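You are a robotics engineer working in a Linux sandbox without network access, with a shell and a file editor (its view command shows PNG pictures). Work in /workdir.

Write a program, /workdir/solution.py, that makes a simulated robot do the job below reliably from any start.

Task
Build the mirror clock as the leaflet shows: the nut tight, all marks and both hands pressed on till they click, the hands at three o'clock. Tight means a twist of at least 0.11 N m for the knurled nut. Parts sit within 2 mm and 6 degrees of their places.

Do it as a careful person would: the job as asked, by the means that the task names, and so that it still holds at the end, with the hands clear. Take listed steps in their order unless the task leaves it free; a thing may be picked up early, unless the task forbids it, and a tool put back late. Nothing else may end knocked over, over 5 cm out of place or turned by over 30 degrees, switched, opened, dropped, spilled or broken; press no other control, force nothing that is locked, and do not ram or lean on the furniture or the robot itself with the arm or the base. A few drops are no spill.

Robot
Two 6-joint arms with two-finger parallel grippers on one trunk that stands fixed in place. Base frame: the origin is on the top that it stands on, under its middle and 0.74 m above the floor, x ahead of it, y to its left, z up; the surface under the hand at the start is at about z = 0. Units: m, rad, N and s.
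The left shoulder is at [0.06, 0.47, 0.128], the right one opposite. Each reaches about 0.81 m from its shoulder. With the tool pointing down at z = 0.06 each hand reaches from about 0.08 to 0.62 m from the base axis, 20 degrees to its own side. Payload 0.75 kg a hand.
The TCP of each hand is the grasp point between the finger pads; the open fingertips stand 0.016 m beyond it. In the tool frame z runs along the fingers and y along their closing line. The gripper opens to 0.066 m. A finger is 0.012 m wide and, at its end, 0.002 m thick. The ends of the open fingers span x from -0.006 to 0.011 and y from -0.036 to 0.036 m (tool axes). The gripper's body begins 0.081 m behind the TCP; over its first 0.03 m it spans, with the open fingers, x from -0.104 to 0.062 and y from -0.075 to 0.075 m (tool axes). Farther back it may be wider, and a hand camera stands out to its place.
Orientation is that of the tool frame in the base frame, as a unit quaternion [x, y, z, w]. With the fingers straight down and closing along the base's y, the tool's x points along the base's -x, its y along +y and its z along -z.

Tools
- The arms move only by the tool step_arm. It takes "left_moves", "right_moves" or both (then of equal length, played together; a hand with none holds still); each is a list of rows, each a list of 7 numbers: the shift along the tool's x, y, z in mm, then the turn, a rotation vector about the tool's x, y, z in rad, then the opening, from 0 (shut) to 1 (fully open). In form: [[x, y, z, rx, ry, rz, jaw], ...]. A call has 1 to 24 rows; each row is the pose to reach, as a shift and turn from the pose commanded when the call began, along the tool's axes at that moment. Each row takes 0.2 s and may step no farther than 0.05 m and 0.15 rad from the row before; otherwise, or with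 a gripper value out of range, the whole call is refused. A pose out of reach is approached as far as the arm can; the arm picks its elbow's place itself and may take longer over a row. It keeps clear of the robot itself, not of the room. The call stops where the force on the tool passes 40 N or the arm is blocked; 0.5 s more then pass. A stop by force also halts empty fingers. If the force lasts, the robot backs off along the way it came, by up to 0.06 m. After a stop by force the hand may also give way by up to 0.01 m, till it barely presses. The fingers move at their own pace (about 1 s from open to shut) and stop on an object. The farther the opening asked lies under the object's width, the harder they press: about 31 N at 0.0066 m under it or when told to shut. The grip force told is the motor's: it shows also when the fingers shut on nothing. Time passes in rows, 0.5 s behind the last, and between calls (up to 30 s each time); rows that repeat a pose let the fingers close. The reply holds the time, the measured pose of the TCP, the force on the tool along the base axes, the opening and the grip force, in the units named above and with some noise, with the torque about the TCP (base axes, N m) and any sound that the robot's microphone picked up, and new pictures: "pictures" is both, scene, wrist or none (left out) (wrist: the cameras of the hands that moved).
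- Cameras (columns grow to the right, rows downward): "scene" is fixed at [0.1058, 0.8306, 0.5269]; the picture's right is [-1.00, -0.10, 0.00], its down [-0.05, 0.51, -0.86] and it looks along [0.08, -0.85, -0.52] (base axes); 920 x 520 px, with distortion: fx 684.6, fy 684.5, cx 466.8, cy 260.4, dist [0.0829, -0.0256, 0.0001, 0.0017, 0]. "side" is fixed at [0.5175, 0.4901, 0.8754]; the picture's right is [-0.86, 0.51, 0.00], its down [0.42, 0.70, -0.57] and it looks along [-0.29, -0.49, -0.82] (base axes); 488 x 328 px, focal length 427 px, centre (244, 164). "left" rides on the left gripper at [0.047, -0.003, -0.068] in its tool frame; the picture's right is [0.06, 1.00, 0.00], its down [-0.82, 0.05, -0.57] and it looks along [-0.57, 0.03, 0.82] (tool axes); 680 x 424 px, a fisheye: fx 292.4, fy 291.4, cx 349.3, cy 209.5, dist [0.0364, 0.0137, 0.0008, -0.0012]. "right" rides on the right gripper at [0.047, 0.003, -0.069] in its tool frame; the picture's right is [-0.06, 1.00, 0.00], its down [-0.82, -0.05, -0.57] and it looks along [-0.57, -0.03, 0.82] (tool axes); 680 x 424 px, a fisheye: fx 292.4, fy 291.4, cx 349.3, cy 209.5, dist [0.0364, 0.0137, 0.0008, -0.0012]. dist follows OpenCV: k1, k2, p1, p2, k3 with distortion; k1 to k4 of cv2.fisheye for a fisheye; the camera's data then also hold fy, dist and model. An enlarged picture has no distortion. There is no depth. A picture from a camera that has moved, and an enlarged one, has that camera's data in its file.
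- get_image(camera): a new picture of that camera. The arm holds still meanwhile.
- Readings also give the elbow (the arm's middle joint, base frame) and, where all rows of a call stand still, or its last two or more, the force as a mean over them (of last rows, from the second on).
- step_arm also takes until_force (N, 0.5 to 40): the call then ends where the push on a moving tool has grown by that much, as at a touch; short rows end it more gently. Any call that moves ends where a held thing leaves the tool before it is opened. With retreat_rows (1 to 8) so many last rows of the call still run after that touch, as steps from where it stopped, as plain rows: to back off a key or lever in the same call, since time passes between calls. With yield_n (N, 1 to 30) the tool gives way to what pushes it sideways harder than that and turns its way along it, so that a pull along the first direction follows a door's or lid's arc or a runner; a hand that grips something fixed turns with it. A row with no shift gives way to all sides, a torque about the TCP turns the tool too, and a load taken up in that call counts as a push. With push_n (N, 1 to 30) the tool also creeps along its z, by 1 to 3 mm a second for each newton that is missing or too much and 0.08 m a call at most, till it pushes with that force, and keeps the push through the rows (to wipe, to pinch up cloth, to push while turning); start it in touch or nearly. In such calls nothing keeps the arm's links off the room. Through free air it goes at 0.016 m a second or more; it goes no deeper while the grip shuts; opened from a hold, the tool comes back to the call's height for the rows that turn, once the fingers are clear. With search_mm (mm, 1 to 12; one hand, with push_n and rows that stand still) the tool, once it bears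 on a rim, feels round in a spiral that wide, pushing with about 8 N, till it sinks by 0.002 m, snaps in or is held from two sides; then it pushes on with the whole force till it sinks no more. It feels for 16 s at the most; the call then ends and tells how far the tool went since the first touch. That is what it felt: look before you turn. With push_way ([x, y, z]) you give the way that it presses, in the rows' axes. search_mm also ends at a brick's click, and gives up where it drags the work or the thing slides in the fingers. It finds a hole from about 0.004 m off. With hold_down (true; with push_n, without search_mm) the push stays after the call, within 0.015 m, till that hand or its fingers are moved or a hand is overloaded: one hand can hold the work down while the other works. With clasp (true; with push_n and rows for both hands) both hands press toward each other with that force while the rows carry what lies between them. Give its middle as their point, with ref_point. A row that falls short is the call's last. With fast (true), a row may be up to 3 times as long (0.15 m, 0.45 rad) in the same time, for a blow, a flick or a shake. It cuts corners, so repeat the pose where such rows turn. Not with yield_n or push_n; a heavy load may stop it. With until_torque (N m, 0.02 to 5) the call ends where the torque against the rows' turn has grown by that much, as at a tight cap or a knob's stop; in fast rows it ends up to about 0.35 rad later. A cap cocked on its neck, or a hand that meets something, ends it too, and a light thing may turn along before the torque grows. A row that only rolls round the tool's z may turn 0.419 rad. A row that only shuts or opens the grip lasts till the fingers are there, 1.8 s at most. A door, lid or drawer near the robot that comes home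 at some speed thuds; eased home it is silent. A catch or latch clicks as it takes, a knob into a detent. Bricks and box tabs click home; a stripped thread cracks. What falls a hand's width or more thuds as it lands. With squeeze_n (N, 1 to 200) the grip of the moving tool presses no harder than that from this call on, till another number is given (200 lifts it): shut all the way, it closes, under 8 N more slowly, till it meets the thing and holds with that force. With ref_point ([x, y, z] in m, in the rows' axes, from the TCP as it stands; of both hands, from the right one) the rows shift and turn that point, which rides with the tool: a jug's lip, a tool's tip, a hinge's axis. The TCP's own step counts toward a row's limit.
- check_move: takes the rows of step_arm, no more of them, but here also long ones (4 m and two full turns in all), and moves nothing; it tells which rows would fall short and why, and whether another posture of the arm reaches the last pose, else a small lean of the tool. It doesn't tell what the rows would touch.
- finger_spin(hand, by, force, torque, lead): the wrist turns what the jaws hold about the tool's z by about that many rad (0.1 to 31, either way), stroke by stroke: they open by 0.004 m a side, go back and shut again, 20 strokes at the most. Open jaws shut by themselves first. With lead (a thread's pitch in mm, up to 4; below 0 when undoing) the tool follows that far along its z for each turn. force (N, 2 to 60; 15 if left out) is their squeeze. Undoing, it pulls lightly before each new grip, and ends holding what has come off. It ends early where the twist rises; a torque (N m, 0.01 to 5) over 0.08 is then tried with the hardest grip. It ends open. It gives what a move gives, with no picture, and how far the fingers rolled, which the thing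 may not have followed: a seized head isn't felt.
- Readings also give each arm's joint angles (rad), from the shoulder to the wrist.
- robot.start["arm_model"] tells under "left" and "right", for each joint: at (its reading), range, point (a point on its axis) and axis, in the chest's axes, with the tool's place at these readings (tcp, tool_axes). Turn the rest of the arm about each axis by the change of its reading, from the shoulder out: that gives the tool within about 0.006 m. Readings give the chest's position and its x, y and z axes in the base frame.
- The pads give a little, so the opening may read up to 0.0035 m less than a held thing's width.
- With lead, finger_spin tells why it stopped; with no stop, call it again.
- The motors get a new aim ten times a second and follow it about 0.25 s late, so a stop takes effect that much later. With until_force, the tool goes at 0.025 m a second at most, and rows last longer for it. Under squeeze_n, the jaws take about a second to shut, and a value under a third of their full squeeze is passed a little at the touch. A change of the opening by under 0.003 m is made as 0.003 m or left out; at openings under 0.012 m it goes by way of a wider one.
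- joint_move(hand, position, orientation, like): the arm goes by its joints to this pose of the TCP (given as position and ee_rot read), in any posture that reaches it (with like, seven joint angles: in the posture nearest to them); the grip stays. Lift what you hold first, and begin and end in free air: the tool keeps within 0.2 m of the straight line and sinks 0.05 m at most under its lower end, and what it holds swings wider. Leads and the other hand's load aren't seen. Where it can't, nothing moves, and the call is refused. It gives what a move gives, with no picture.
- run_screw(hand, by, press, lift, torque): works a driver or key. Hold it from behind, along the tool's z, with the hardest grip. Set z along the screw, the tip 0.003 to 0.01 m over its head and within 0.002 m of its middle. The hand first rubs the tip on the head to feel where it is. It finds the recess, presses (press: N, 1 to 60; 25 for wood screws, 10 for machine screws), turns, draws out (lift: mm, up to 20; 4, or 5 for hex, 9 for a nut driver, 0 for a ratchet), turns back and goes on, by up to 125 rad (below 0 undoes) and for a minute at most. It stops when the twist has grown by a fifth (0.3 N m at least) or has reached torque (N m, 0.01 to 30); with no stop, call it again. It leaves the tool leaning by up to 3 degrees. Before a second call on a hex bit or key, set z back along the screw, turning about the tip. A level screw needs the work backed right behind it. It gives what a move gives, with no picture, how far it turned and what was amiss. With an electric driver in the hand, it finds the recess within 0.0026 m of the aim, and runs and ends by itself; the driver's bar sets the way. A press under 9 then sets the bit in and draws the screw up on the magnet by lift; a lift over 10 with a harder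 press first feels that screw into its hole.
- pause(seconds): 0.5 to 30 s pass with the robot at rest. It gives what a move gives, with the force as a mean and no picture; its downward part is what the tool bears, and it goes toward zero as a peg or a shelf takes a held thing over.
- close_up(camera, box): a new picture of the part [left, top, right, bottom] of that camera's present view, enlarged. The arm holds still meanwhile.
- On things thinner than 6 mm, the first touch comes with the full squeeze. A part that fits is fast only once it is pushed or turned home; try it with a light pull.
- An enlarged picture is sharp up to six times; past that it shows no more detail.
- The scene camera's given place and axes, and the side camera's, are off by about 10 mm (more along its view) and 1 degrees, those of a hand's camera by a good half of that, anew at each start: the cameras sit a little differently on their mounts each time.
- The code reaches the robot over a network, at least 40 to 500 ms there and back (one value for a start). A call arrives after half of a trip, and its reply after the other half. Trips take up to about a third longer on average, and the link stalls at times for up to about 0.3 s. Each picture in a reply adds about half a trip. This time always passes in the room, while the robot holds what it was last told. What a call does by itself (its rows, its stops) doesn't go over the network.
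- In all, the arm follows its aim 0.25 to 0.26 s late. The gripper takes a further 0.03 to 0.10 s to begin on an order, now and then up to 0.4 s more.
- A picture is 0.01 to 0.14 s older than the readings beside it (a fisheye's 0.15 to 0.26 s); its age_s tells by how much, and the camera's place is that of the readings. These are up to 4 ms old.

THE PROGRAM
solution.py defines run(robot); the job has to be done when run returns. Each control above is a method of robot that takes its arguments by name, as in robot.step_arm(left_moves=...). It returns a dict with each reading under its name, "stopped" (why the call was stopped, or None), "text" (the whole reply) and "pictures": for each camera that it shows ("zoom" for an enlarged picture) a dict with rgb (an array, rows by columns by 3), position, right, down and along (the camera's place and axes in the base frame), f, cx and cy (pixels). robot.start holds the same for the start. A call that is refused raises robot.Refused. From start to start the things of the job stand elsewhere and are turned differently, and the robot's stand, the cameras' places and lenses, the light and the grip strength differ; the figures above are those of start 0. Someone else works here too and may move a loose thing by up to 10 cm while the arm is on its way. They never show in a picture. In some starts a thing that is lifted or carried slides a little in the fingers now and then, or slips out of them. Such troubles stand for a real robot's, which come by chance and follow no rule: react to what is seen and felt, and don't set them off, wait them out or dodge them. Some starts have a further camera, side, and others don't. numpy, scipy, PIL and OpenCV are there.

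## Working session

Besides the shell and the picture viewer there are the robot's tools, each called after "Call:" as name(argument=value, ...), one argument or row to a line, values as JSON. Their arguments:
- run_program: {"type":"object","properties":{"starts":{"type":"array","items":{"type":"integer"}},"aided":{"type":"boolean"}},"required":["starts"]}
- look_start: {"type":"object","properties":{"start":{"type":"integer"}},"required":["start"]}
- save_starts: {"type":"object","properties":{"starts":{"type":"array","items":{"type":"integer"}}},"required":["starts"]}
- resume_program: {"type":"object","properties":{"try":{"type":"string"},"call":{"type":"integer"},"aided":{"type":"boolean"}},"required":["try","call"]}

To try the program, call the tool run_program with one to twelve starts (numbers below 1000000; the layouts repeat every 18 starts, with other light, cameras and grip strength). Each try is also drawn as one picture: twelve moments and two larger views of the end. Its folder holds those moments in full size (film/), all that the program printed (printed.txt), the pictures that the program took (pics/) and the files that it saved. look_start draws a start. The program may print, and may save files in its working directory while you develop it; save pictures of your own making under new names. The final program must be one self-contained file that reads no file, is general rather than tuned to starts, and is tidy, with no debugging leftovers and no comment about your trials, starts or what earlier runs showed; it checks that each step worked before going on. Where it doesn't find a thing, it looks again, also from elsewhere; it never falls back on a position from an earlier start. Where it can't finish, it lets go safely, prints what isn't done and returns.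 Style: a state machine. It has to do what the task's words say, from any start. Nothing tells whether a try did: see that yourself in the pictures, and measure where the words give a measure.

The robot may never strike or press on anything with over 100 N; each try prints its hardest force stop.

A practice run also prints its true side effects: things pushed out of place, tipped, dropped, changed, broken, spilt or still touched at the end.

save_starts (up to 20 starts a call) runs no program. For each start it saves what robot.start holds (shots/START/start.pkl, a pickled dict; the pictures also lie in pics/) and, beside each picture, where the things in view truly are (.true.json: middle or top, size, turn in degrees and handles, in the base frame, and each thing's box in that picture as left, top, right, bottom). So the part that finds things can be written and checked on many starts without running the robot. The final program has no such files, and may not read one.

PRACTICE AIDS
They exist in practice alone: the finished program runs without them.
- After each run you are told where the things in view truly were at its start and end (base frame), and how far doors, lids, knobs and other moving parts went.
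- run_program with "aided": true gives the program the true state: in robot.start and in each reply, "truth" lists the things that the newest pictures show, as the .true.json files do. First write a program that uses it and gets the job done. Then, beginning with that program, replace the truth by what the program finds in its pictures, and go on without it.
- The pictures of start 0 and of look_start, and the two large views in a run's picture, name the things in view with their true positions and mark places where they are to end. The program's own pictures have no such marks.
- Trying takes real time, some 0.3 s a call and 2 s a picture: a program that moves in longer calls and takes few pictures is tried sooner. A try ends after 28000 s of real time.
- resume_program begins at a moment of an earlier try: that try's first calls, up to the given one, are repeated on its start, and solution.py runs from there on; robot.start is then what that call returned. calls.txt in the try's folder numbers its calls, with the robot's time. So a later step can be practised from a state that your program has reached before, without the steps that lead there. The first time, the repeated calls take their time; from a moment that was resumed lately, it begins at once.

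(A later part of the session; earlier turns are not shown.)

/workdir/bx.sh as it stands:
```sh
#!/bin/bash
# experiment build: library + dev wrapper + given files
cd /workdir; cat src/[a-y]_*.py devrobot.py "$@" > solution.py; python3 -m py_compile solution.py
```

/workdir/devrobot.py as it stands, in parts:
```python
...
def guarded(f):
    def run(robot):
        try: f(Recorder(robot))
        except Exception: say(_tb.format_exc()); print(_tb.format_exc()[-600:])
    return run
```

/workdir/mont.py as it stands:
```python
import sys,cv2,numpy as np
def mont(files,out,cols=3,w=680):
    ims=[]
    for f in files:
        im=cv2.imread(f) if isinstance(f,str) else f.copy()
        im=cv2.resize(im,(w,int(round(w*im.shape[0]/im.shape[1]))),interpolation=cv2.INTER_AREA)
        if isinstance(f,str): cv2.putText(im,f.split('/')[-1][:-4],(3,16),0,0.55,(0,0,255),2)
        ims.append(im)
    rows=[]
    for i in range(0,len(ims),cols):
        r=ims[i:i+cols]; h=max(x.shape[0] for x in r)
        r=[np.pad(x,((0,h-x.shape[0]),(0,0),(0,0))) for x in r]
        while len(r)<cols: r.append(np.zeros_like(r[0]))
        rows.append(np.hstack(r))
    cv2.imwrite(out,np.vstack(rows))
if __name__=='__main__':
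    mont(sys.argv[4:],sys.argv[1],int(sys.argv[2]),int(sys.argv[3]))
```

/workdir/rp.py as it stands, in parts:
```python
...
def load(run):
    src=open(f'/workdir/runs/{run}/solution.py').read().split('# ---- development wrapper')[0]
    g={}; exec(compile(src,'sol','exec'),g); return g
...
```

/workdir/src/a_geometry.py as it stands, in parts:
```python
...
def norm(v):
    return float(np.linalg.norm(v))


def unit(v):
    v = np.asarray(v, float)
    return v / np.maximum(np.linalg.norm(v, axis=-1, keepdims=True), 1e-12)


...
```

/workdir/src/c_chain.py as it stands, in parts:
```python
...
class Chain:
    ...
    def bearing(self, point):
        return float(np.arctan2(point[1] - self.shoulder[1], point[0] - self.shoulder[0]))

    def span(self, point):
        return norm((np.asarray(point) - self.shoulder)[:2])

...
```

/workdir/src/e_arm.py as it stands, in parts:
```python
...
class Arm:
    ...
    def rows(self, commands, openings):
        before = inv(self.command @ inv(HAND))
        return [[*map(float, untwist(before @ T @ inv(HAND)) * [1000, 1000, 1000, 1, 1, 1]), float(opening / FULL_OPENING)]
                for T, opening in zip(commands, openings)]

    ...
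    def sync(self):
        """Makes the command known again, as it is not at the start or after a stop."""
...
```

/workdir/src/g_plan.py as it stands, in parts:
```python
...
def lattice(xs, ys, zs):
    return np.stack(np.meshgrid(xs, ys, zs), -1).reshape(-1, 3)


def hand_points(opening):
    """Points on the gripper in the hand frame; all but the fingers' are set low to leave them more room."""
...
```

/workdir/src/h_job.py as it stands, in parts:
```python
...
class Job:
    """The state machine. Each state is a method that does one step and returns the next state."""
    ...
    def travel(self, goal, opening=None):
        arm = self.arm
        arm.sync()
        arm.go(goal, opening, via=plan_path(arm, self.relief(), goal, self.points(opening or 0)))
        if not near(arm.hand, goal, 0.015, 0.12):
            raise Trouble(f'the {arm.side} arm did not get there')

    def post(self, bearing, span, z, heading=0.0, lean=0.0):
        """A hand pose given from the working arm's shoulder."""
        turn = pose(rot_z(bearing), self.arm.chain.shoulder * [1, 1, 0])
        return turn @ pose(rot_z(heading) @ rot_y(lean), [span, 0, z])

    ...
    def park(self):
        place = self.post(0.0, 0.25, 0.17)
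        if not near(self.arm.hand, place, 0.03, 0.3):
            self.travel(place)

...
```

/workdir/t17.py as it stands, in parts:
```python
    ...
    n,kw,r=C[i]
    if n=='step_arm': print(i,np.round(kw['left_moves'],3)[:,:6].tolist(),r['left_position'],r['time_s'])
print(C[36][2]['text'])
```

Call:
run_program(
  starts=[0],
)

```text
start 0: the program ran to its end; ended at 4 s after 7 calls; force stops 0; side effects: none; picture: runs/014_start0/film.png
truly, at the start (base frame, m): centre rosette middle [0.378, 0.243, 0.013], turned -49.0 degrees; yellow round mark middle [0.259, -0.241, 0.016], turned -152.0 degrees; green round mark middle [0.287, -0.365, 0.011], turned -179.0 degrees; red diamond mark middle [0.32, -0.182, 0.016], turned -39.0 degrees; green round mark middle [0.157, -0.161, 0.011], turned -91.0 degrees; yellow round mark middle [0.165, -0.278, 0.012], turned -74.0 degrees; red diamond mark middle [0.215, -0.24, 0.016], turned 12.0 degrees; yellow round mark middle [0.272, 0.162, 0.016], turned 29.0 degrees; green round mark middle [0.27, 0.22, 0.016], turned 46.0 degrees; red diamond mark middle [0.158, 0.359, 0.008], turned -61.0 degrees; green round mark middle [0.117, 0.213, 0.008], turned 60.0 degrees; yellow round mark middle [0.218, 0.183, 0.016], turned 1.0 degrees; red diamond mark middle [0.115, 0.106, 0.008], turned -130.0 degrees; knurled nut middle [0.374, -0.329, 0.013], turned 102.0 degrees; hour hand middle [0.372, 0.149, 0.013], turned 147.0 degrees; minute hand middle [0.399, -0.248, 0.015], turned 155.0 degrees
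truly, at the end (base frame, m): centre rosette middle [0.378, 0.243, 0.013], turned -49.0 degrees; yellow round mark middle [0.259, -0.241, 0.016], turned -152.0 degrees; green round mark middle [0.287, -0.365, 0.011], turned -179.0 degrees; red diamond mark middle [0.32, -0.182, 0.016], turned -39.0 degrees; green round mark middle [0.157, -0.161, 0.011], turned -91.0 degrees; yellow round mark middle [0.165, -0.278, 0.012], turned -74.0 degrees; red diamond mark middle [0.215, -0.24, 0.016], turned 12.0 degrees; yellow round mark middle [0.272, 0.162, 0.016], turned 29.0 degrees; green round mark middle [0.27, 0.22, 0.016], turned 46.0 degrees; red diamond mark middle [0.158, 0.359, 0.008], turned -61.0 degrees; green round mark middle [0.117, 0.213, 0.008], turned 60.0 degrees; yellow round mark middle [0.218, 0.183, 0.016], turned 1.0 degrees; red diamond mark middle [0.115, 0.106, 0.008], turned -130.0 degrees; knurled nut middle [0.374, -0.329, 0.013], turned 102.0 degrees; hour hand middle [0.372, 0.149, 0.013], turned 147.0 degrees; minute hand middle [0.399, -0.248, 0.015], turned 155.0 degrees
-0.8 0.012 0 0 0.6726458072662354 ['stopped', 'text', 'left hand would fall short', 'pictures']
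left hand would fall short: row 14, 15, 16, 17, 18, 19, 20, 21, 22, 23, 24 (row 14: the arm would meet the robot's body; short by 0.006 m and 0.0 rad; no clear posture reaches the last pose from here)
-0.8 0.012 1.5707963267948966 0 0.6987369060516357 ['stopped', 'text', 'left hand would fall short', 'pictures']
left hand would fall short: row 10, 11, 12, 13, 14, 15, 16, 17, 18, 19, 20, 21, 22, 23, 24 (row 10: the arm would meet the robot's body; short by 0.006 m and 0.0 rad; no clear posture reaches the last pose from here)
-0.8 0.012 2.6 0 0.7448112964630127 ['stopped', 'text', 'left hand would fall short', 'pictures']
left hand would fall short: row 12, 13, 14, 15, 16, 17, 18, 19, 20, 21, 22, 23, 24 (row 12: the arm would meet the robot's body; short by 0.007 m and 0.0 rad; no clear posture reaches the last pose from here)
-0.8 0.06 0 0.4 0.6058599948883057 ['stopped', 'text', 'left hand would fall short', 'pictures']
left hand would fall short: row 16, 17, 18, 19, 20, 21, 22, 23, 24 (row 16: the arm would meet the robot's body; short by 0.01 m and 0.0 rad; no clear posture reaches the last pose from here)
-0.8 0.06 0 -0.4 0.544745683670044 ['stopped', 'text', 'left hand would fall short', 'pictures']
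left hand would fall short: row 14, 15, 16, 17, 18, 19, 20, 21, 22, 23, 24 (row 14: the arm would meet the robot's body; short by 0.004 m and 0.0 rad; no clear posture reaches the last pose from here)
```

```bash
cd /workdir && cat > p_probe.py <<'E'

def _probe(robot):
    import pickle
    job=Job(robot); out=[]
    rng=np.random.default_rng(int(abs(robot.start['left_position'][0])*1e4))
    for arm in job.arms:
        job.arm=arm; arm.opening=min(arm.opening,0.066)
        arm.sync(); job.travel(job.post(-0.75*arm.sign,0.3,0.13))
        for k in range(150):
            z=rng.choice([0.005,0.012,0.02,0.035,0.06,0.09,0.12,0.16]); h=rng.uniform(-2.8,2.8); l=rng.choice([0,0,rng.uniform(-0.6,0.6)]); o=rng.choice([0.066,0.035])
            if k%3:
                b=rng.uniform(-1.75,0.4)*arm.sign
                poses=[job.post(b,s,z,h,l) for s in np.linspace(0.26,0.05,22)]; ty='base'
            else:
                a=rng.uniform(0.2,1.9)*arm.sign; poses=[]; ty='pole'
                for r in np.linspace(0.26,0.03,24):
                    p=np.array([r*np.cos(a),r*np.sin(a),z]); poses.append(job.post(arm.chain.bearing(p),arm.chain.span(p),z,h,l))
            r=robot.check_move(**{arm.side+'_moves':arm.rows(poses,[o]*len(poses))})
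            out.append(dict(side=arm.side,ty=ty,poses=poses,o=o,text=r['text'],z=z,h=h,l=l,shoulder=arm.chain.shoulder))
        job.park()
    pickle.dump(out,open('probe.pkl','wb'))
run=guarded(_probe)
E
./bx.sh p_probe.py
```

```text
(no output)
```

Call:
run_program(
  starts=[0,4,5,7],
)

```text
start 0: the program ran to its end; ended at 62 s after 306 calls; force stops 0; side effects: none; picture: runs/015_start0/film.png
truly, at the start (base frame, m): centre rosette middle [0.378, 0.243, 0.013], turned -49.0 degrees; yellow round mark middle [0.259, -0.241, 0.016], turned -152.0 degrees; green round mark middle [0.287, -0.365, 0.011], turned -179.0 degrees; red diamond mark middle [0.32, -0.182, 0.016], turned -39.0 degrees; green round mark middle [0.157, -0.161, 0.011], turned -91.0 degrees; yellow round mark middle [0.165, -0.278, 0.012], turned -74.0 degrees; red diamond mark middle [0.215, -0.24, 0.016], turned 12.0 degrees; yellow round mark middle [0.272, 0.162, 0.016], turned 29.0 degrees; green round mark middle [0.27, 0.22, 0.016], turned 46.0 degrees; red diamond mark middle [0.158, 0.359, 0.008], turned -61.0 degrees; green round mark middle [0.117, 0.213, 0.008], turned 60.0 degrees; yellow round mark middle [0.218, 0.183, 0.016], turned 1.0 degrees; red diamond mark middle [0.115, 0.106, 0.008], turned -130.0 degrees; knurled nut middle [0.374, -0.329, 0.013], turned 102.0 degrees; hour hand middle [0.372, 0.149, 0.013], turned 147.0 degrees; minute hand middle [0.399, -0.248, 0.015], turned 155.0 degrees
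truly, at the end (base frame, m): centre rosette middle [0.378, 0.243, 0.013], turned -49.0 degrees; yellow round mark middle [0.259, -0.241, 0.016], turned -152.0 degrees; green round mark middle [0.287, -0.365, 0.011], turned -179.0 degrees; red diamond mark middle [0.32, -0.182, 0.016], turned -39.0 degrees; green round mark middle [0.157, -0.161, 0.011], turned -91.0 degrees; yellow round mark middle [0.165, -0.278, 0.012], turned -74.0 degrees; red diamond mark middle [0.215, -0.24, 0.016], turned 12.0 degrees; yellow round mark middle [0.272, 0.162, 0.016], turned 29.0 degrees; green round mark middle [0.27, 0.22, 0.016], turned 46.0 degrees; red diamond mark middle [0.158, 0.359, 0.008], turned -61.0 degrees; green round mark middle [0.117, 0.213, 0.008], turned 60.0 degrees; yellow round mark middle [0.218, 0.183, 0.016], turned 1.0 degrees; red diamond mark middle [0.115, 0.106, 0.008], turned -130.0 degrees; knurled nut middle [0.374, -0.329, 0.013], turned 102.0 degrees; hour hand middle [0.372, 0.149, 0.013], turned 147.0 degrees; minute hand middle [0.399, -0.248, 0.015], turned 155.0 degrees

start 4: the program ran to its end; ended at 43 s after 306 calls; force stops 0; side effects: none; picture: runs/015_start4/film.png
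truly, at the start (base frame, m): centre rosette middle [0.403, 0.262, 0.013], turned 17.0 degrees; yellow round mark middle [0.272, -0.292, 0.016], turned -73.0 degrees; green round mark middle [0.274, -0.352, 0.016], turned -56.0 degrees; red diamond mark middle [0.32, -0.232, 0.016], turned -39.0 degrees; green round mark middle [0.246, -0.235, 0.016], turned -163.0 degrees; yellow round mark middle [0.202, -0.351, 0.016], turned -22.0 degrees; red diamond mark middle [0.154, -0.277, 0.01], turned 100.0 degrees; yellow round mark middle [0.272, 0.112, 0.016], turned 29.0 degrees; green round mark middle [0.262, 0.215, 0.016], turned -163.0 degrees; red diamond mark middle [0.277, 0.288, 0.013], turned 74.0 degrees; green round mark middle [0.185, 0.239, 0.016], turned -43.0 degrees; yellow round mark middle [0.06, 0.162, 0.008], turned 127.0 degrees; red diamond mark middle [0.057, 0.071, 0.008], turned -61.0 degrees; knurled nut middle [0.381, -0.365, 0.013], turned -31.0 degrees; hour hand middle [0.404, 0.152, 0.013], turned 29.0 degrees; minute hand middle [0.415, -0.286, 0.015], turned -164.0 degrees
truly, at the end (base frame, m): centre rosette middle [0.403, 0.262, 0.013], turned 17.0 degrees; yellow round mark middle [0.272, -0.292, 0.016], turned -73.0 degrees; green round mark middle [0.274, -0.352, 0.016], turned -56.0 degrees; red diamond mark middle [0.32, -0.232, 0.016], turned -39.0 degrees; green round mark middle [0.246, -0.235, 0.016], turned -163.0 degrees; yellow round mark middle [0.202, -0.351, 0.016], turned -22.0 degrees; red diamond mark middle [0.154, -0.277, 0.01], turned 100.0 degrees; yellow round mark middle [0.272, 0.112, 0.016], turned 29.0 degrees; green round mark middle [0.262, 0.215, 0.016], turned -163.0 degrees; red diamond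 mark middle [0.277, 0.288, 0.013], turned 74.0 degrees; green round mark middle [0.185, 0.239, 0.016], turned -43.0 degrees; yellow round mark middle [0.06, 0.162, 0.008], turned 127.0 degrees; red diamond mark middle [0.057, 0.071, 0.008], turned -61.0 degrees; knurled nut middle [0.381, -0.365, 0.013], turned -31.0 degrees; hour hand middle [0.404, 0.152, 0.013], turned 29.0 degrees; minute hand middle [0.415, -0.286, 0.015], turned -164.0 degrees

start 5: the program ran to its end; ended at 39 s after 306 calls; force stops 0; side effects: none; picture: runs/015_start5/film.png
truly, at the start (base frame, m): centre rosette middle [0.352, 0.383, 0.012], turned -26.0 degrees; yellow round mark middle [0.272, -0.192, 0.016], turned -73.0 degrees; green round mark middle [0.271, -0.244, 0.016], turned -137.0 degrees; red diamond mark middle [0.339, -0.174, 0.016], turned -97.0 degrees; green round mark middle [0.196, -0.13, 0.016], turned 65.0 degrees; yellow round mark middle [0.205, -0.286, 0.016], turned 0.0 degrees; red diamond mark middle [0.215, -0.19, 0.016], turned 12.0 degrees; yellow round mark middle [0.284, 0.189, 0.016], turned -8.0 degrees; green round mark middle [0.29, 0.253, 0.016], turned 34.0 degrees; red diamond mark middle [0.28, 0.334, 0.016], turned -4.0 degrees; green round mark middle [0.166, 0.358, 0.012], turned -150.0 degrees; yellow round mark middle [0.121, 0.293, 0.008], turned -74.0 degrees; red diamond mark middle [0.164, 0.21, 0.011], turned -48.0 degrees; knurled nut middle [0.32, -0.308, 0.009], turned 164.0 degrees; hour hand middle [0.385, 0.239, 0.013], turned 89.0 degrees; minute hand middle [0.414, -0.163, 0.015], turned -161.0 degrees
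truly, at the end (base frame, m): centre rosette middle [0.352, 0.383, 0.012], turned -26.0 degrees; yellow round mark middle [0.272, -0.192, 0.016], turned -73.0 degrees; green round mark middle [0.271, -0.244, 0.016], turned -137.0 degrees; red diamond mark middle [0.339, -0.174, 0.016], turned -97.0 degrees; green round mark middle [0.196, -0.13, 0.016], turned 65.0 degrees; yellow round mark middle [0.205, -0.286, 0.016], turned 0.0 degrees; red diamond mark middle [0.215, -0.19, 0.016], turned 12.0 degrees; yellow round mark middle [0.284, 0.189, 0.016], turned -8.0 degrees; green round mark middle [0.29, 0.253, 0.016], turned 34.0 degrees; red diamond mark middle [0.28, 0.334, 0.016], turned -4.0 degrees; green round mark middle [0.166, 0.358, 0.012], turned -150.0 degrees; yellow round mark middle [0.121, 0.293, 0.008], turned -74.0 degrees; red diamond mark middle [0.164, 0.21, 0.011], turned -48.0 degrees; knurled nut middle [0.32, -0.308, 0.009], turned 164.0 degrees; hour hand middle [0.385, 0.239, 0.013], turned 89.0 degrees; minute hand middle [0.414, -0.163, 0.015], turned -161.0 degrees

start 7: the program ran to its end; ended at 78 s after 306 calls; force stops 0; side effects: none; picture: runs/015_start7/film.png
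truly, at the start (base frame, m): centre rosette middle [0.324, 0.349, 0.01], turned 21.0 degrees; yellow round mark middle [0.234, -0.254, 0.016], turned 22.0 degrees; green round mark middle [0.224, -0.302, 0.016], turned -56.0 degrees; red diamond mark middle [0.288, -0.185, 0.016], turned -97.0 degrees; green round mark middle [0.155, -0.213, 0.016], turned 20.0 degrees; yellow round mark middle [0.129, -0.359, 0.012], turned -100.0 degrees; red diamond mark middle [0.12, -0.261, 0.014], turned 96.0 degrees; yellow round mark middle [0.222, 0.162, 0.016], turned 29.0 degrees; green round mark middle [0.204, 0.213, 0.016], turned 71.0 degrees; red diamond mark middle [0.191, 0.317, 0.016], turned -87.0 degrees; green round mark middle [0.156, 0.243, 0.016], turned 133.0 degrees; yellow round mark middle [0.015, 0.129, 0.008], turned 120.0 degrees; red diamond mark middle [0.133, 0.16, 0.016], turned -169.0 degrees; knurled nut middle [0.313, -0.312, 0.013], turned -155.0 degrees; hour hand middle [0.3, 0.18, 0.013], turned -41.0 degrees; minute hand middle [0.388, -0.211, 0.015], turned -135.0 degrees
truly, at the end (base frame, m): centre rosette middle [0.324, 0.349, 0.01], turned 21.0 degrees; yellow round mark middle [0.234, -0.254, 0.016], turned 22.0 degrees; green round mark middle [0.224, -0.302, 0.016], turned -56.0 degrees; red diamond mark middle [0.288, -0.185, 0.016], turned -97.0 degrees; green round mark middle [0.155, -0.213, 0.016], turned 20.0 degrees; yellow round mark middle [0.129, -0.359, 0.012], turned -100.0 degrees; red diamond mark middle [0.12, -0.261, 0.014], turned 96.0 degrees; yellow round mark middle [0.222, 0.162, 0.016], turned 29.0 degrees; green round mark middle [0.204, 0.213, 0.016], turned 71.0 degrees; red diamond mark middle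 [0.191, 0.317, 0.016], turned -87.0 degrees; green round mark middle [0.156, 0.243, 0.016], turned 133.0 degrees; yellow round mark middle [0.015, 0.129, 0.008], turned 120.0 degrees; red diamond mark middle [0.133, 0.16, 0.016], turned -169.0 degrees; knurled nut middle [0.313, -0.312, 0.013], turned -155.0 degrees; hour hand middle [0.3, 0.18, 0.013], turned -41.0 degrees; minute hand middle [0.388, -0.211, 0.015], turned -135.0 degrees
```

```bash
cd /workdir && cat > pfit.py <<'E'
import pickle,glob,re,numpy as np
from collections import Counter
D=[]
for f in sorted(glob.glob('runs/015_*/probe.pkl')):
    for d in pickle.load(open(f,'rb')): d['run']=f; D.append(d)
for d in D:
    m=re.search(r'\(row (\d+): ([^;]*); short by ([\d.]+) m and ([\d.]+) rad',d['text'])
    d['row']=int(m[1]) if m else None; d['why']=m[2] if m else None; d['short']=(float(m[3]),float(m[4])) if m else None
if __name__=='__main__':
    print(Counter((d['ty'],d['why']) for d in D))
    for ty in('base','pole'):
      for z in [0.005,0.012,0.02,0.035,0.06,0.09,0.12,0.16]:
        rows=[]
        for d in D:
            if d['ty']==ty and d['z']==z and d['l']==0 and d['row'] and 'body' in d['why']:
                p=d['poses'][d['row']-1][:3,3]; s=np.linalg.norm((p-(d['shoulder'] if ty=='base' else 0))[:2])+d['short'][0]
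                sg=1 if d['side']=='left' else -1
                c=d['shoulder'] if ty=='base' else np.zeros(3)
                rows.append((round(d['h']*sg,1),round(np.arctan2(p[1]-c[1],p[0]-c[0])*sg,1),int(s*1000),'o' if d['o']>.05 else 'c'))
        if z in(0.012,0.06,0.12): print(ty,z,' '.join(f'{a}/{b}:{c}{e}' for a,b,c,e in sorted(rows)))
E
python3 pfit.py
```

```text
Counter({('base', "the arm would meet the robot's body"): 679, ('pole', "the arm would meet the robot's body"): 331, ('base', None): 90, ('pole', 'joint 6 at its end (1 is at the shoulder)'): 50, ('base', 'joint 6 at its end (1 is at the shoulder)'): 31, ('pole', None): 19})
base 0.012 -2.5/-1.1:172c -2.5/-0.0:172c -2.3/-1.0:178c -2.3/0.0:177c -2.2/-1.2:172o -1.9/-1.5:175o -1.9/-1.3:169c -1.8/-0.6:181o -1.7/-0.2:178c -1.6/-1.2:168o -1.6/-0.0:172c -1.5/0.4:180o -1.4/-0.8:182c -1.3/-1.6:171c -1.3/-0.5:182c -1.1/0.3:180o -1.0/0.3:178o -0.9/-1.6:175c -0.9/-1.3:166c -0.9/-0.3:176c -0.8/-1.2:160c -0.8/0.4:169c -0.7/0.0:167c -0.6/-0.4:167c -0.4/-1.2:147c -0.3/-0.6:149o -0.3/-0.1:148c -0.2/-1.6:141o -0.1/-0.9:130c 0.1/-1.7:129c 0.1/-0.8:140c 0.1/-0.6:134c 0.2/0.1:146o 0.5/-1.1:161c 0.5/-0.1:159c 0.8/-1.2:168o 0.8/-1.2:170o 0.9/-0.9:179o 1.0/-1.4:163o 1.1/-0.6:182c 1.2/-0.2:175c 1.3/-0.8:179o 1.3/-0.5:180c 1.3/-0.4:180o 1.4/-0.9:175c 1.6/-1.6:171o 1.7/-0.7:178o 1.8/-0.9:180c 1.9/-1.7:178o 1.9/-1.5:170c 1.9/-1.4:167c 1.9/-1.0:179o 1.9/-0.6:184c 2.1/-1.2:167o
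base 0.06 -2.7/-1.1:144o -2.7/-0.9:145c -2.5/-1.3:144o -2.4/0.3:158c -2.3/-1.3:149c -2.3/-1.2:151o -2.0/0.1:160o -1.9/-1.3:147o -1.9/-1.1:156o -1.9/-0.2:157o -1.9/0.2:161c -1.8/-1.1:155o -1.7/-1.1:158o -1.7/-0.9:159o -1.6/0.3:163o -1.5/-1.2:151o -1.5/-1.0:159c -1.5/-0.5:162o -1.5/-0.2:159o -1.4/-1.3:149o -1.3/-0.3:162c -1.2/-0.2:159c -1.1/-0.6:162o -1.1/0.1:152o -1.0/-0.8:156c -1.0/-0.2:158o -0.9/-1.3:147c -0.9/-0.4:156o -0.9/-0.4:158o -0.7/-1.4:145c -0.6/-0.2:148o -0.5/0.1:137c -0.4/-1.6:136c -0.4/-1.0:123o -0.4/-0.5:138c -0.3/-1.5:130c -0.3/0.1:130o -0.2/-1.0:117o -0.2/-0.6:125c -0.2/0.3:120c -0.0/-0.6:120c 0.0/-0.4:122o 0.1/-1.3:121c 0.3/-1.5:124c 0.3/-0.4:122o 0.3/-0.1:128c 0.5/-0.8:142c 0.6/0.2:151o 0.7/-0.4:140c 0.7/-0.3:141o 0.9/-1.3:149o 0.9/-1.2:151o 0.9/0.1:156c 1.0/-0.8:160c 1.0/-0.4:155o 1.0/-0.1:152o 1.1/-1.4:147o 1.1/-0.1:151c 1.1/-0.1:152c 1.1/0.1:160c 1.2/0.1:159o 1.3/0.1:159o 1.9/0.3:162o 2.0/0.3:161c 2.1/-1.0:151c 2.2/-1.5:157c 2.3/-1.1:143c 2.4/-1.1:142o 2.5/-0.9:141o 2.6/-1.1:136o 2.7/-1.1:133o 2.7/-0.5:140c
base 0.12 -2.6/-0.7:68o -2.6/-0.1:68o -2.6/-0.0:69c -2.5/0.3:72o -2.0/-0.2:84o -1.9/-0.3:84c -1.9/-0.1:84o -1.9/0.3:84c -1.8/-1.2:85o -1.8/-0.9:85o -1.8/-0.8:84c -1.8/-0.8:85o -1.8/-0.2:84c -1.7/-1.3:85o -1.6/-0.6:85o -1.3/-1.4:85o -1.3/-1.0:84o -1.3/-0.1:85c -1.0/0.1:84c -0.8/0.1:80o -0.7/-1.5:77o -0.7/-0.5:75o -0.7/-0.3:74c -0.6/0.3:75o -0.5/-0.4:67o -0.2/0.1:54c 0.1/-1.3:57c 0.1/0.3:55o 0.3/-0.4:61o 0.3/-0.2:60c 0.5/-1.1:65c 0.5/0.0:69o 0.6/-1.0:72o 0.7/-0.1:75o 0.9/-1.4:77c 1.0/-1.0:81c 1.0/-0.5:81o 1.0/0.2:81c 1.1/-0.4:82c 1.2/-0.2:84o 1.2/0.2:84c 1.4/-1.4:85o 1.4/-0.5:86o 1.4/-0.4:85o 1.5/-0.1:86o 1.6/-1.1:85o 1.6/-0.5:85o 1.6/-0.3:86o 1.7/0.1:85c 1.8/-1.4:82c 1.8/-0.0:85o 1.8/0.1:84o 1.9/-1.4:83o 1.9/-0.3:86o 2.1/-1.7:85o 2.1/-1.6:85o 2.1/-0.8:84o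 2.2/0.1:84o 2.2/0.2:83o 2.3/-0.9:80o 2.5/-0.6:72o 2.7/-0.6:67o
pole 0.012 -2.2/0.6:106c -1.9/0.3:85o -1.9/0.4:94c -1.9/1.2:105c -1.3/0.7:119c -1.3/1.2:106c -1.1/1.0:98o -1.1/1.3:99o -0.9/0.4:105c -0.9/0.5:107c -0.9/0.9:126o -0.7/0.2:94c -0.2/0.7:91c 0.0/1.2:84c 0.1/0.5:107o 0.4/0.2:106o 0.6/1.0:108o 0.7/1.4:97c 1.0/1.0:104o 1.1/1.7:99c 1.3/1.1:105c 1.4/1.1:105c 1.7/1.1:100c 1.9/0.8:75c 2.0/1.0:82o 2.2/1.5:103o 2.2/1.6:102c 2.2/1.6:105c 2.3/1.0:75o 2.4/1.0:80c 2.5/0.7:76o
pole 0.06 -2.4/0.7:99c -2.2/0.9:84c -2.1/1.2:85o -2.1/1.2:86c -1.8/1.1:87o -1.5/0.3:107c -1.2/1.0:88c -1.0/0.4:97o -0.8/1.8:89c -0.5/0.3:72c -0.1/0.3:84c -0.1/0.4:84o -0.1/1.9:127o 0.0/0.4:84c 0.3/1.3:66c 0.5/0.3:83c 0.5/0.3:84o 0.5/0.6:83o 0.8/1.5:82o 1.0/0.8:84o 1.3/0.5:60o 1.4/1.4:91c 1.5/0.3:55c 1.7/0.2:59c 1.7/0.9:68c 1.8/0.4:59c 1.8/0.9:62o 2.1/0.2:48c 2.3/1.4:63c 2.6/0.9:59o
pole 0.12 -1.8/1.0:66c -1.8/1.2:74c -1.7/1.3:74o -1.7/1.4:76c -1.1/0.6:91o -0.9/0.5:79c -0.2/0.8:44c -0.2/1.1:37o 0.2/1.2:59o 0.4/1.5:67c 0.7/0.5:59c 0.7/1.2:77c 0.7/1.7:77o 0.8/1.5:84c 0.8/1.8:79o 0.8/1.8:79o 1.0/0.4:41c 1.0/1.2:76o 1.1/1.6:92c 1.7/0.7:40c 1.8/1.1:44c 1.8/1.4:70c 2.0/1.8:84c
```

```bash
cd /workdir && cat > pfit2.py <<'E'
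from pfit import *
import sys
exec(''.join(open(f).read() for f in sorted(glob.glob('src/[a-g]_*.py'))))
from scipy.optimize import differential_evolution
B=[d for d in D if d['ty']=='base' and d['row'] and 'body' in d['why'] and d['row']>1]
print(len(B),Counter(d['row'] for d in D if d['ty']=='base' and d['row'] and 'body' in d['why']).most_common(30))
# boundary poses
H=[];O=[];W=[]
for d in B:
    T=d['poses'][d['row']-1].copy(); T[:2,3]-=d['shoulder'][:2]; u=unit(T[:2,3]); T[:2,3]+=u*min(d['short'][0],0.01); H.append(T); O.append(d['o']); W.append(u)
H=np.array(H);W=np.array(W)
z=np.array([d['z'] for d in B]); l=np.array([d['l'] for d in B]); h=np.array([d['h'] for d in B]); s=np.linalg.norm(H[:,:2,3],axis=1)
out=l*np.cos(h)
if __name__=='__main__':
  for zz in(0.005,0.012,0.02,0.035):
    k=np.nonzero((z==zz)&(l!=0))[0]; k=k[np.argsort(out[k])]
    print(zz,' '.join(f'h{h[i]:.1f}l{l[i]:.2f}:{s[i]*1000:.0f}{"o" if O[i]>.05 else "c"}' for i in k))
E
python3 pfit2.py
```

```text
679 [(10, 114), (11, 102), (12, 82), (13, 68), (19, 46), (14, 45), (15, 42), (17, 36), (20, 28), (16, 27), (9, 24), (18, 21), (21, 18), (22, 13), (8, 6), (7, 3), (6, 2), (5, 1), (2, 1)]
0.005 h0.8l-0.51:199o h-0.9l-0.50:205c h-2.5l0.36:220o h-0.2l-0.27:188c h2.8l0.27:229o h0.2l-0.21:179o h-2.2l0.34:200c h-1.9l0.50:190o h0.2l-0.14:178c h1.9l0.40:190c h-1.3l-0.24:184c h-2.0l0.04:180o h-2.4l0.02:160o h-2.1l0.03:178c h-1.6l0.22:179c h-1.6l0.53:179o h-1.5l0.32:179o h1.7l-0.46:170c h-0.6l0.09:160c h1.2l0.24:166o h-0.2l0.13:130c h-0.5l0.14:145o h-0.9l0.27:165c h2.1l-0.38:164o h-2.2l-0.50:154o h0.9l0.55:130o h-0.1l0.38:115c h-2.4l-0.55:140c h0.2l0.41:109c h0.1l0.47:110o h0.4l0.58:120c
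0.012 h-0.7l-0.42:180c h-2.2l0.56:200c h1.0l-0.57:205o h0.2l-0.26:186o h1.2l-0.51:200o h-1.3l-0.44:177o h-1.3l-0.17:174o h0.3l-0.05:146c h1.7l0.40:170c h1.8l0.05:170c h-2.0l0.02:180c h-1.7l0.04:169c h0.1l0.01:139c h0.1l0.04:138o h1.9l-0.10:170o h1.7l-0.23:178o h-1.8l-0.23:175c h2.2l-0.11:159c h-1.2l0.36:167o h2.5l-0.20:157o h-0.2l0.25:128o h-1.1l0.59:148c h-0.3l0.32:126c h-1.0l0.58:136c h2.6l-0.42:137o h0.4l0.42:125o h-2.5l-0.58:126o h0.6l0.55:134o h0.1l0.47:115o
0.02 h0.2l-0.58:215c h0.5l-0.51:196c h0.5l-0.50:194o h-2.7l0.48:256o h2.1l0.58:210o h-0.3l-0.30:180o h-2.6l0.24:184c h-0.7l-0.27:186o h0.4l-0.21:168c h-2.3l0.28:185o h1.0l-0.36:186c h-0.7l-0.22:185c h1.3l-0.55:185o h0.4l-0.17:160o h1.0l-0.26:190o h-1.9l0.43:180c h-1.9l0.36:188o h2.1l0.16:184o h0.5l-0.07:165o h-1.7l0.53:179o h-2.2l0.06:174c h0.2l-0.02:146c h-1.6l-0.23:166c h1.5l0.18:174o h-1.4l0.22:166c h-1.0l0.10:160c h-1.4l0.26:170o h-1.9l-0.21:174c h2.1l-0.14:160o h-2.0l-0.20:170c h-0.7l0.15:158c h1.2l0.38:160o h-2.7l-0.16:148c h2.0l-0.40:165c h0.8l0.23:160o h0.3l0.18:135c h0.3l0.18:119c h-2.3l-0.30:150o h-0.8l0.39:155o h-0.6l0.35:130o h-2.3l-0.57:147c h-0.4l0.43:120o
0.035 h-0.3l-0.50:174c h-0.6l-0.54:190o h-0.5l-0.50:180o h-2.3l0.53:190o h0.3l-0.29:158c h-2.1l0.42:185o h-2.3l0.28:187o h1.1l-0.26:184o h0.0l-0.02:124o h2.5l0.01:150o h0.6l-0.00:159c h1.3l-0.01:174c h-0.4l0.01:136o h-0.8l0.02:160c h1.5l0.22:166o h-1.5l0.27:170o h1.9l-0.29:167o h2.5l-0.12:159c h2.2l-0.21:150o h0.2l0.16:124o h0.9l0.41:145o h2.7l-0.31:136o h-0.6l0.35:135o h-2.3l-0.55:143o h2.7l-0.49:134o
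```

```bash
cd /workdir && cat > pfit3.py <<'E'
from pfit2 import *
# gripper as boxes sampled by points; base as stack of rounded boxes
def body(x):
    return np.concatenate([lattice([-x[0],x[1]],np.linspace(-x[2],x[2],5),[x[3],x[3]+0.02,x[3]+0.04]),
        lattice([-x[4]],[-x[5],0,x[5]],[x[6],x[6]+0.03]), lattice([x[7]],[-x[8],0,x[8]],[x[9],x[9]+0.03])])
def viol(P,prof,sq):
    X=np.einsum('kij,pj->kpi',H[:,:3,:3],P)+H[:,None,:3,3]
    rho=(np.abs(X[...,0])**sq+np.abs(X[...,1])**sq)**(1/sq)
    r=np.interp(X[...,2],*prof)
    return (r-rho).max(1)
fing=hand_points(0.035)[:56]
good=np.array([d['short'][1]<0.02 for d in B])&(z<0.1)
print(good.sum())
zs=np.array([0,0.02,0.06,0.09,0.11,0.13,0.15,0.17,0.2])
def cost(y,mode):
    if mode==0: P=hand_points(0.035)
    else: P=np.r_[fing,body(y[10:])]
    v=viol(P,(zs,y[:9]),y[9])[good]
    return np.mean(np.where(v<0,-4*v,v))
for mode,b in((0,[]),(1,[(0,.05),(0,.05),(.06,.09),(.06,.11),(.04,.09),(0,.04),(.05,.11),(.08,.12),(0,.04),(.07,.12)])):
  for sq in((2,2.001),(2,5)):
    r=differential_evolution(cost,[(0.03,0.13)]*9+[sq]+b,args=(mode,),maxiter=60,popsize=8,seed=1,polish=False)
    P=hand_points(0.035) if mode==0 else np.r_[fing,body(r.x[10:])]
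    v=viol(P,(zs,r.x[:9]),r.x[9])[good]*1000
    print(mode,np.round(r.x,3),r.fun,np.percentile(v,[0,1,5,25,50,75,95,100]).round(1))
E
time python3 pfit3.py; python3 - <<'E'
import json,glob
for s in range(18):
    f=glob.glob(f'/workdir/shots/{s}/pics/*side*.true.json') or glob.glob(f'/workdir/shots/{s}/pics/*scene*.true.json')
    seen={}
    for g in glob.glob(f'/workdir/shots/{s}/pics/*.true.json'):
        t=json.load(open(g)); t=t if isinstance(t,list) else t.get('things',t)
        for x in t:
            m=x.get('middle') or x.get('top')
            if m is None: continue
            import math
            sp=math.hypot(m[0]-.06,abs(m[1])-.47); po=math.hypot(m[0],m[1])
            if sp<.2 or po<.16: seen[tuple(m)]=(x['name'],m,round(sp,3),round(po,3),x.get('turn'))
    print(s,list(seen.values()))
E
```

```text
679 [(10, 114), (11, 102), (12, 82), (13, 68), (19, 46), (14, 45), (15, 42), (17, 36), (20, 28), (16, 27), (9, 24), (18, 21), (21, 18), (22, 13), (8, 6), (7, 3), (6, 2), (5, 1), (2, 1)]
570
0 [0.042 0.129 0.104 0.098 0.094 0.09  0.045 0.041 0.034 2.   ] 0.015930778199460836 [-27.9 -17.3  -5.9   1.1   7.5  20.9  36.4  64.5]
0 [0.074 0.13  0.102 0.091 0.089 0.081 0.054 0.037 0.057 2.807] 0.015069287708688425 [-25.8 -18.4  -5.7   0.4   6.1  20.1  35.3  57.8]
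1 [0.11  0.051 0.126 0.101 0.099 0.087 0.082 0.031 0.056 2.    0.025 0.037
 0.076 0.084 0.047 0.021 0.101 0.109 0.012 0.116] 0.011578900957403056 [-16.4  -8.7  -5.1   0.7   5.8  12.3  30.3  55. ]
1 [0.09  0.075 0.123 0.092 0.09  0.079 0.076 0.043 0.038 2.569 0.028 0.036
 0.082 0.082 0.047 0.024 0.076 0.103 0.018 0.107] 0.010852097199895749 [-20.3 -10.7  -3.7   1.8   6.1  12.5  25.8  56.8]
0 []
1 []
2 []
3 []
4 []
5 []
6 []
7 []
8 []
9 []
10 []
11 []
12 []
13 []
14 []
15 []
16 []
17 []
real	4m13.512s
user	3m55.466s
sys	0m17.601s
```

```bash
cd /workdir && cat dev.py | head -50; cat tplan.py; ls shots/11 shots/11/pics; head -c 600 shots/11/pics/*side*.true.json
```

```text
import sys,glob,json,pickle,os
import numpy as np, cv2
from scipy.optimize import least_squares
from scipy.spatial import cKDTree
np.set_printoptions(precision=4,suppress=True,linewidth=170)
for _f in sorted(glob.glob('/workdir/src/[a-y]_*.py')): exec(compile(open(_f).read(),_f,'exec'))
from mont import mont
def loadpic(f):
    f=f[:-4] if f.endswith('.png') else f
    d=json.load(open(f+'.json')); d['rgb']=cv2.imread(f+'.png')[:,:,::-1]
    return Picture(d)
def rectify(pic,cam,z,cx,cy,half=0.125,res=0.00025):
    n=int(2*half/res); g=(np.arange(n)-(n-1)/2)*res
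    P=np.stack(np.broadcast_arrays(cx-g[:,None],cy-g[None,:],z),-1)
    uv=pic.project(apply(inv(cam),P)).astype(np.float32)
    return cv2.remap(pic.rgb,uv[...,0],uv[...,1],cv2.INTER_CUBIC)
def truth(s):
    T={}
    for f in glob.glob(f'/workdir/shots/{s%18}/pics/*.true.json'):
        for t in json.load(open(f))['things']: T[(t['name'],tuple(t['centre']))]=t
    return [T[k] for k in sorted(T)]
def calls(run):
    out=[]; f=open(f'/workdir/runs/{run}/calls.pkl','rb')
    pics=sorted(x for x in glob.glob(f'/workdir/runs/{run}/pics/*.png') if not os.path.basename(x).startswith('000_'))
    pics.sort(key=lambda x:int(os.path.basename(x).split('_')[0]))
    k=0
    while True:
        try: c=pickle.load(f)
        except EOFError: break
        if c[0]!='start':
            for n in c[2]['pictures']:
                if k<len(pics): c[2]['pictures'][n]['file']=pics[k]
                k+=1
        out.append(c)
    return out
def picof(r):
    d=dict(list(r['pictures'].values())[0]); d['rgb']=cv2.imread(d['file'])[:,:,::-1]; return Picture(d)
def readpose(r,side): return pose(Rotation.from_quat(r[side+'_ee_rot']).as_matrix(),r[side+'_position'])
class Stub: pass
def withrgb(r):
    for d in r['pictures'].values():
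        if 'file' in d and 'rgb' not in d: d['rgb']=cv2.imread(d['file'])[:,:,::-1]
    return r
def replay(run,ncal=14):
    """list of (index, arm side, picture file, camera pose, hand pose, width, dial)"""
    cache=f'/workdir/my/replay_{run}.pkl'
    if os.path.exists(cache): return pickle.load(open(cache,'rb'))
    C=calls(run); r=Stub(); r.start=C[0][2]
    for s in('left','right'): r.start['pictures'][s]['file']=f'/workdir/runs/{run}/pics/000_{s}.png'
    withrgb(r.start); arms={s:Arm(r,s) for s in('left','right')}; cal=Calibration(list(arms.values()))
from dev import *
import time
def dial_of(st):
    D=[]
    for side in('left','right'):
        p=Picture(st['pictures'][side]); d=spot_dial(p,p.read)
        if d is not None: D.append(d[:3,3])
    return pose(p=[*np.mean(D,0)[:2],DIAL_Z]) if D else None
def part_pose(t,rng):
    k=BYNAME[t['name']]; c=np.array(t['centre']); R=rot_z(np.radians(t['yaw']))
    if t['tilt']>80: R=rot_z(rng.uniform(0,6.28))@rot_y(np.pi/2)
    elif t['tilt']>3: R=(rot_y(-np.radians(t['tilt'])) if abs(c[1])<0.36 and c[0]<0.21 else rot_x(-np.sign(c[1])*np.radians(t['tilt'])))@R
    return k,pose(R,c-R@k.centre)
def test(s,seed=0,verbose=False):
    rng=np.random.default_rng(seed)
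    st=pickle.load(open(f'shots/{s}/start.pkl','rb')); r=Stub(); r.start=st; job=Job(r)
    job.dial=DIALS[s]; job.leaflet_at=job.dial[:3,3]*[1,1,0]; out=[]
    def teleport(goal,opening=None):
        a=job.arm; rel=job.relief(); pts=job.points(opening or 0); path=plan_path(a,rel,goal,pts)
        if path:
            c=rel.crowding(a,np.array(path[1:-1] or path),pts)
            if c.max()>30: out.append(f'PATH{c.max():.0f}')
        q=a.posture(goal); assert q is not None; a.q=q; a.read=goal; a.width=opening or a.width
    job.travel=teleport
    for t in truth(s):
        k,T=part_pose(t,rng); th=Thing.__new__(Thing); th.colour,th.shunned,th.doubts,th.sightings=k.colour,[],0,2; th.know(k,T); job.things.append(th)
    n=0
    while job.todo and n<40:
        n+=1; job.choose(); a,th,kind=job.arm,job.thing,job.seat.kind; seat=job.dial@job.seat.place
        try:
            next(job.views(th.place))
            g,w,c=plan_grasp(a,job.relief(th),kind,th.pose,seat,[])
            if g is None: out.append(f'NOGRASP {job.seat.name} {th.place}'); break
            teleport(g@VIEW,FULL_OPENING); job.things.remove(th); job.held=inv(g)@th.pose; a.width=w
            goal=plan_seating(a,job.relief(),kind,seat,job.held)
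            tag=f"{a.side[0]}:{kind.name[0]}{job.seat.name.split()[-1] if kind.is_mark else kind.name[1]}:{c:.0f}"
            if goal is None or job.held[2,2]<0.9:
                sp=plan_spot(a,job.relief(),kind,job.held,job.dial,job.nearest_arm(seat[:3,3])); teleport(lifted(sp,0.012))
                T=sp@job.held; tl=np.degrees(tilt_of(T)); T=pose(turn_between(T[:3,2],UP)@T[:3,:3],[*apply(T,kind.middle)[:2],DIAL_Z]); th.know(kind,T); th.doubts=-1; job.things.append(th); job.held=None
                out.append(tag+f'>down{tl:.0f}')
            else:
                teleport(lifted(goal,job.seat.entry+0.011)); job.held=None; job.tick_off()
                if c>8 or verbose or tilt_of(goal)>0.25: out.append(tag+f't{np.degrees(tilt_of(goal)):.0f}')
        except Trouble as e: out.append(f'!!{job.seat.name} {e}'); break
    print(s,np.round(job.dial[:2,3]*1000),'OK' if not job.todo else 'FAIL',' '.join(out),flush=True)
if os.path.exists('my/dials.pkl'): DIALS=pickle.load(open('my/dials.pkl','rb'))
else:
    DIALS={s:dial_of(pickle.load(open(f'shots/{s}/start.pkl','rb'))) for s in range(18)}; pickle.dump(DIALS,open('my/dials.pkl','wb'))
if __name__=='__main__':
    for s in (map(int,sys.argv[1:]) if sys.argv[1:] else range(18)):
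        if DIALS[s] is None: print(s,'no dial'); continue
        t=time.time(); test(s)
    print(time.time()-t)
shots/11:
pics
start.pkl

shots/11/pics:
000_left.json
000_left.png
000_left.true.json
000_right.json
000_right.png
000_right.true.json
000_scene.json
000_scene.png
000_scene.true.json
000_side.json
000_side.png
000_side.true.json
{"time_s": 0.0, "things": [{"name": "centre rosette", "centre": [0.427, 0.195, 0.013], "size": [0.052, 0.055, 0.01], "yaw": -176.0, "tilt": 0, "foot_top_z": [0.008, 0.018], "box": [237, 114, 255, 125]}, {"name": "yellow round mark", "centre": [0.272, -0.342, 0.016], "size": [0.022, 0.022, 0.016], "yaw": -73.0, "tilt": 0, "foot_top_z": [0.008, 0.024], "box": [328, 246, 341, 260]}, {"name": "green round mark", "centre": [0.232, -0.467, 0.011], "size": [0.022, 0.022, 0.016], "yaw": 177.0, "tilt": 90, "foot_top_z": [-0.004, 0.026], "box": [360, 302, 375, 317]}, {"name": "red diamond mark", "centre
```

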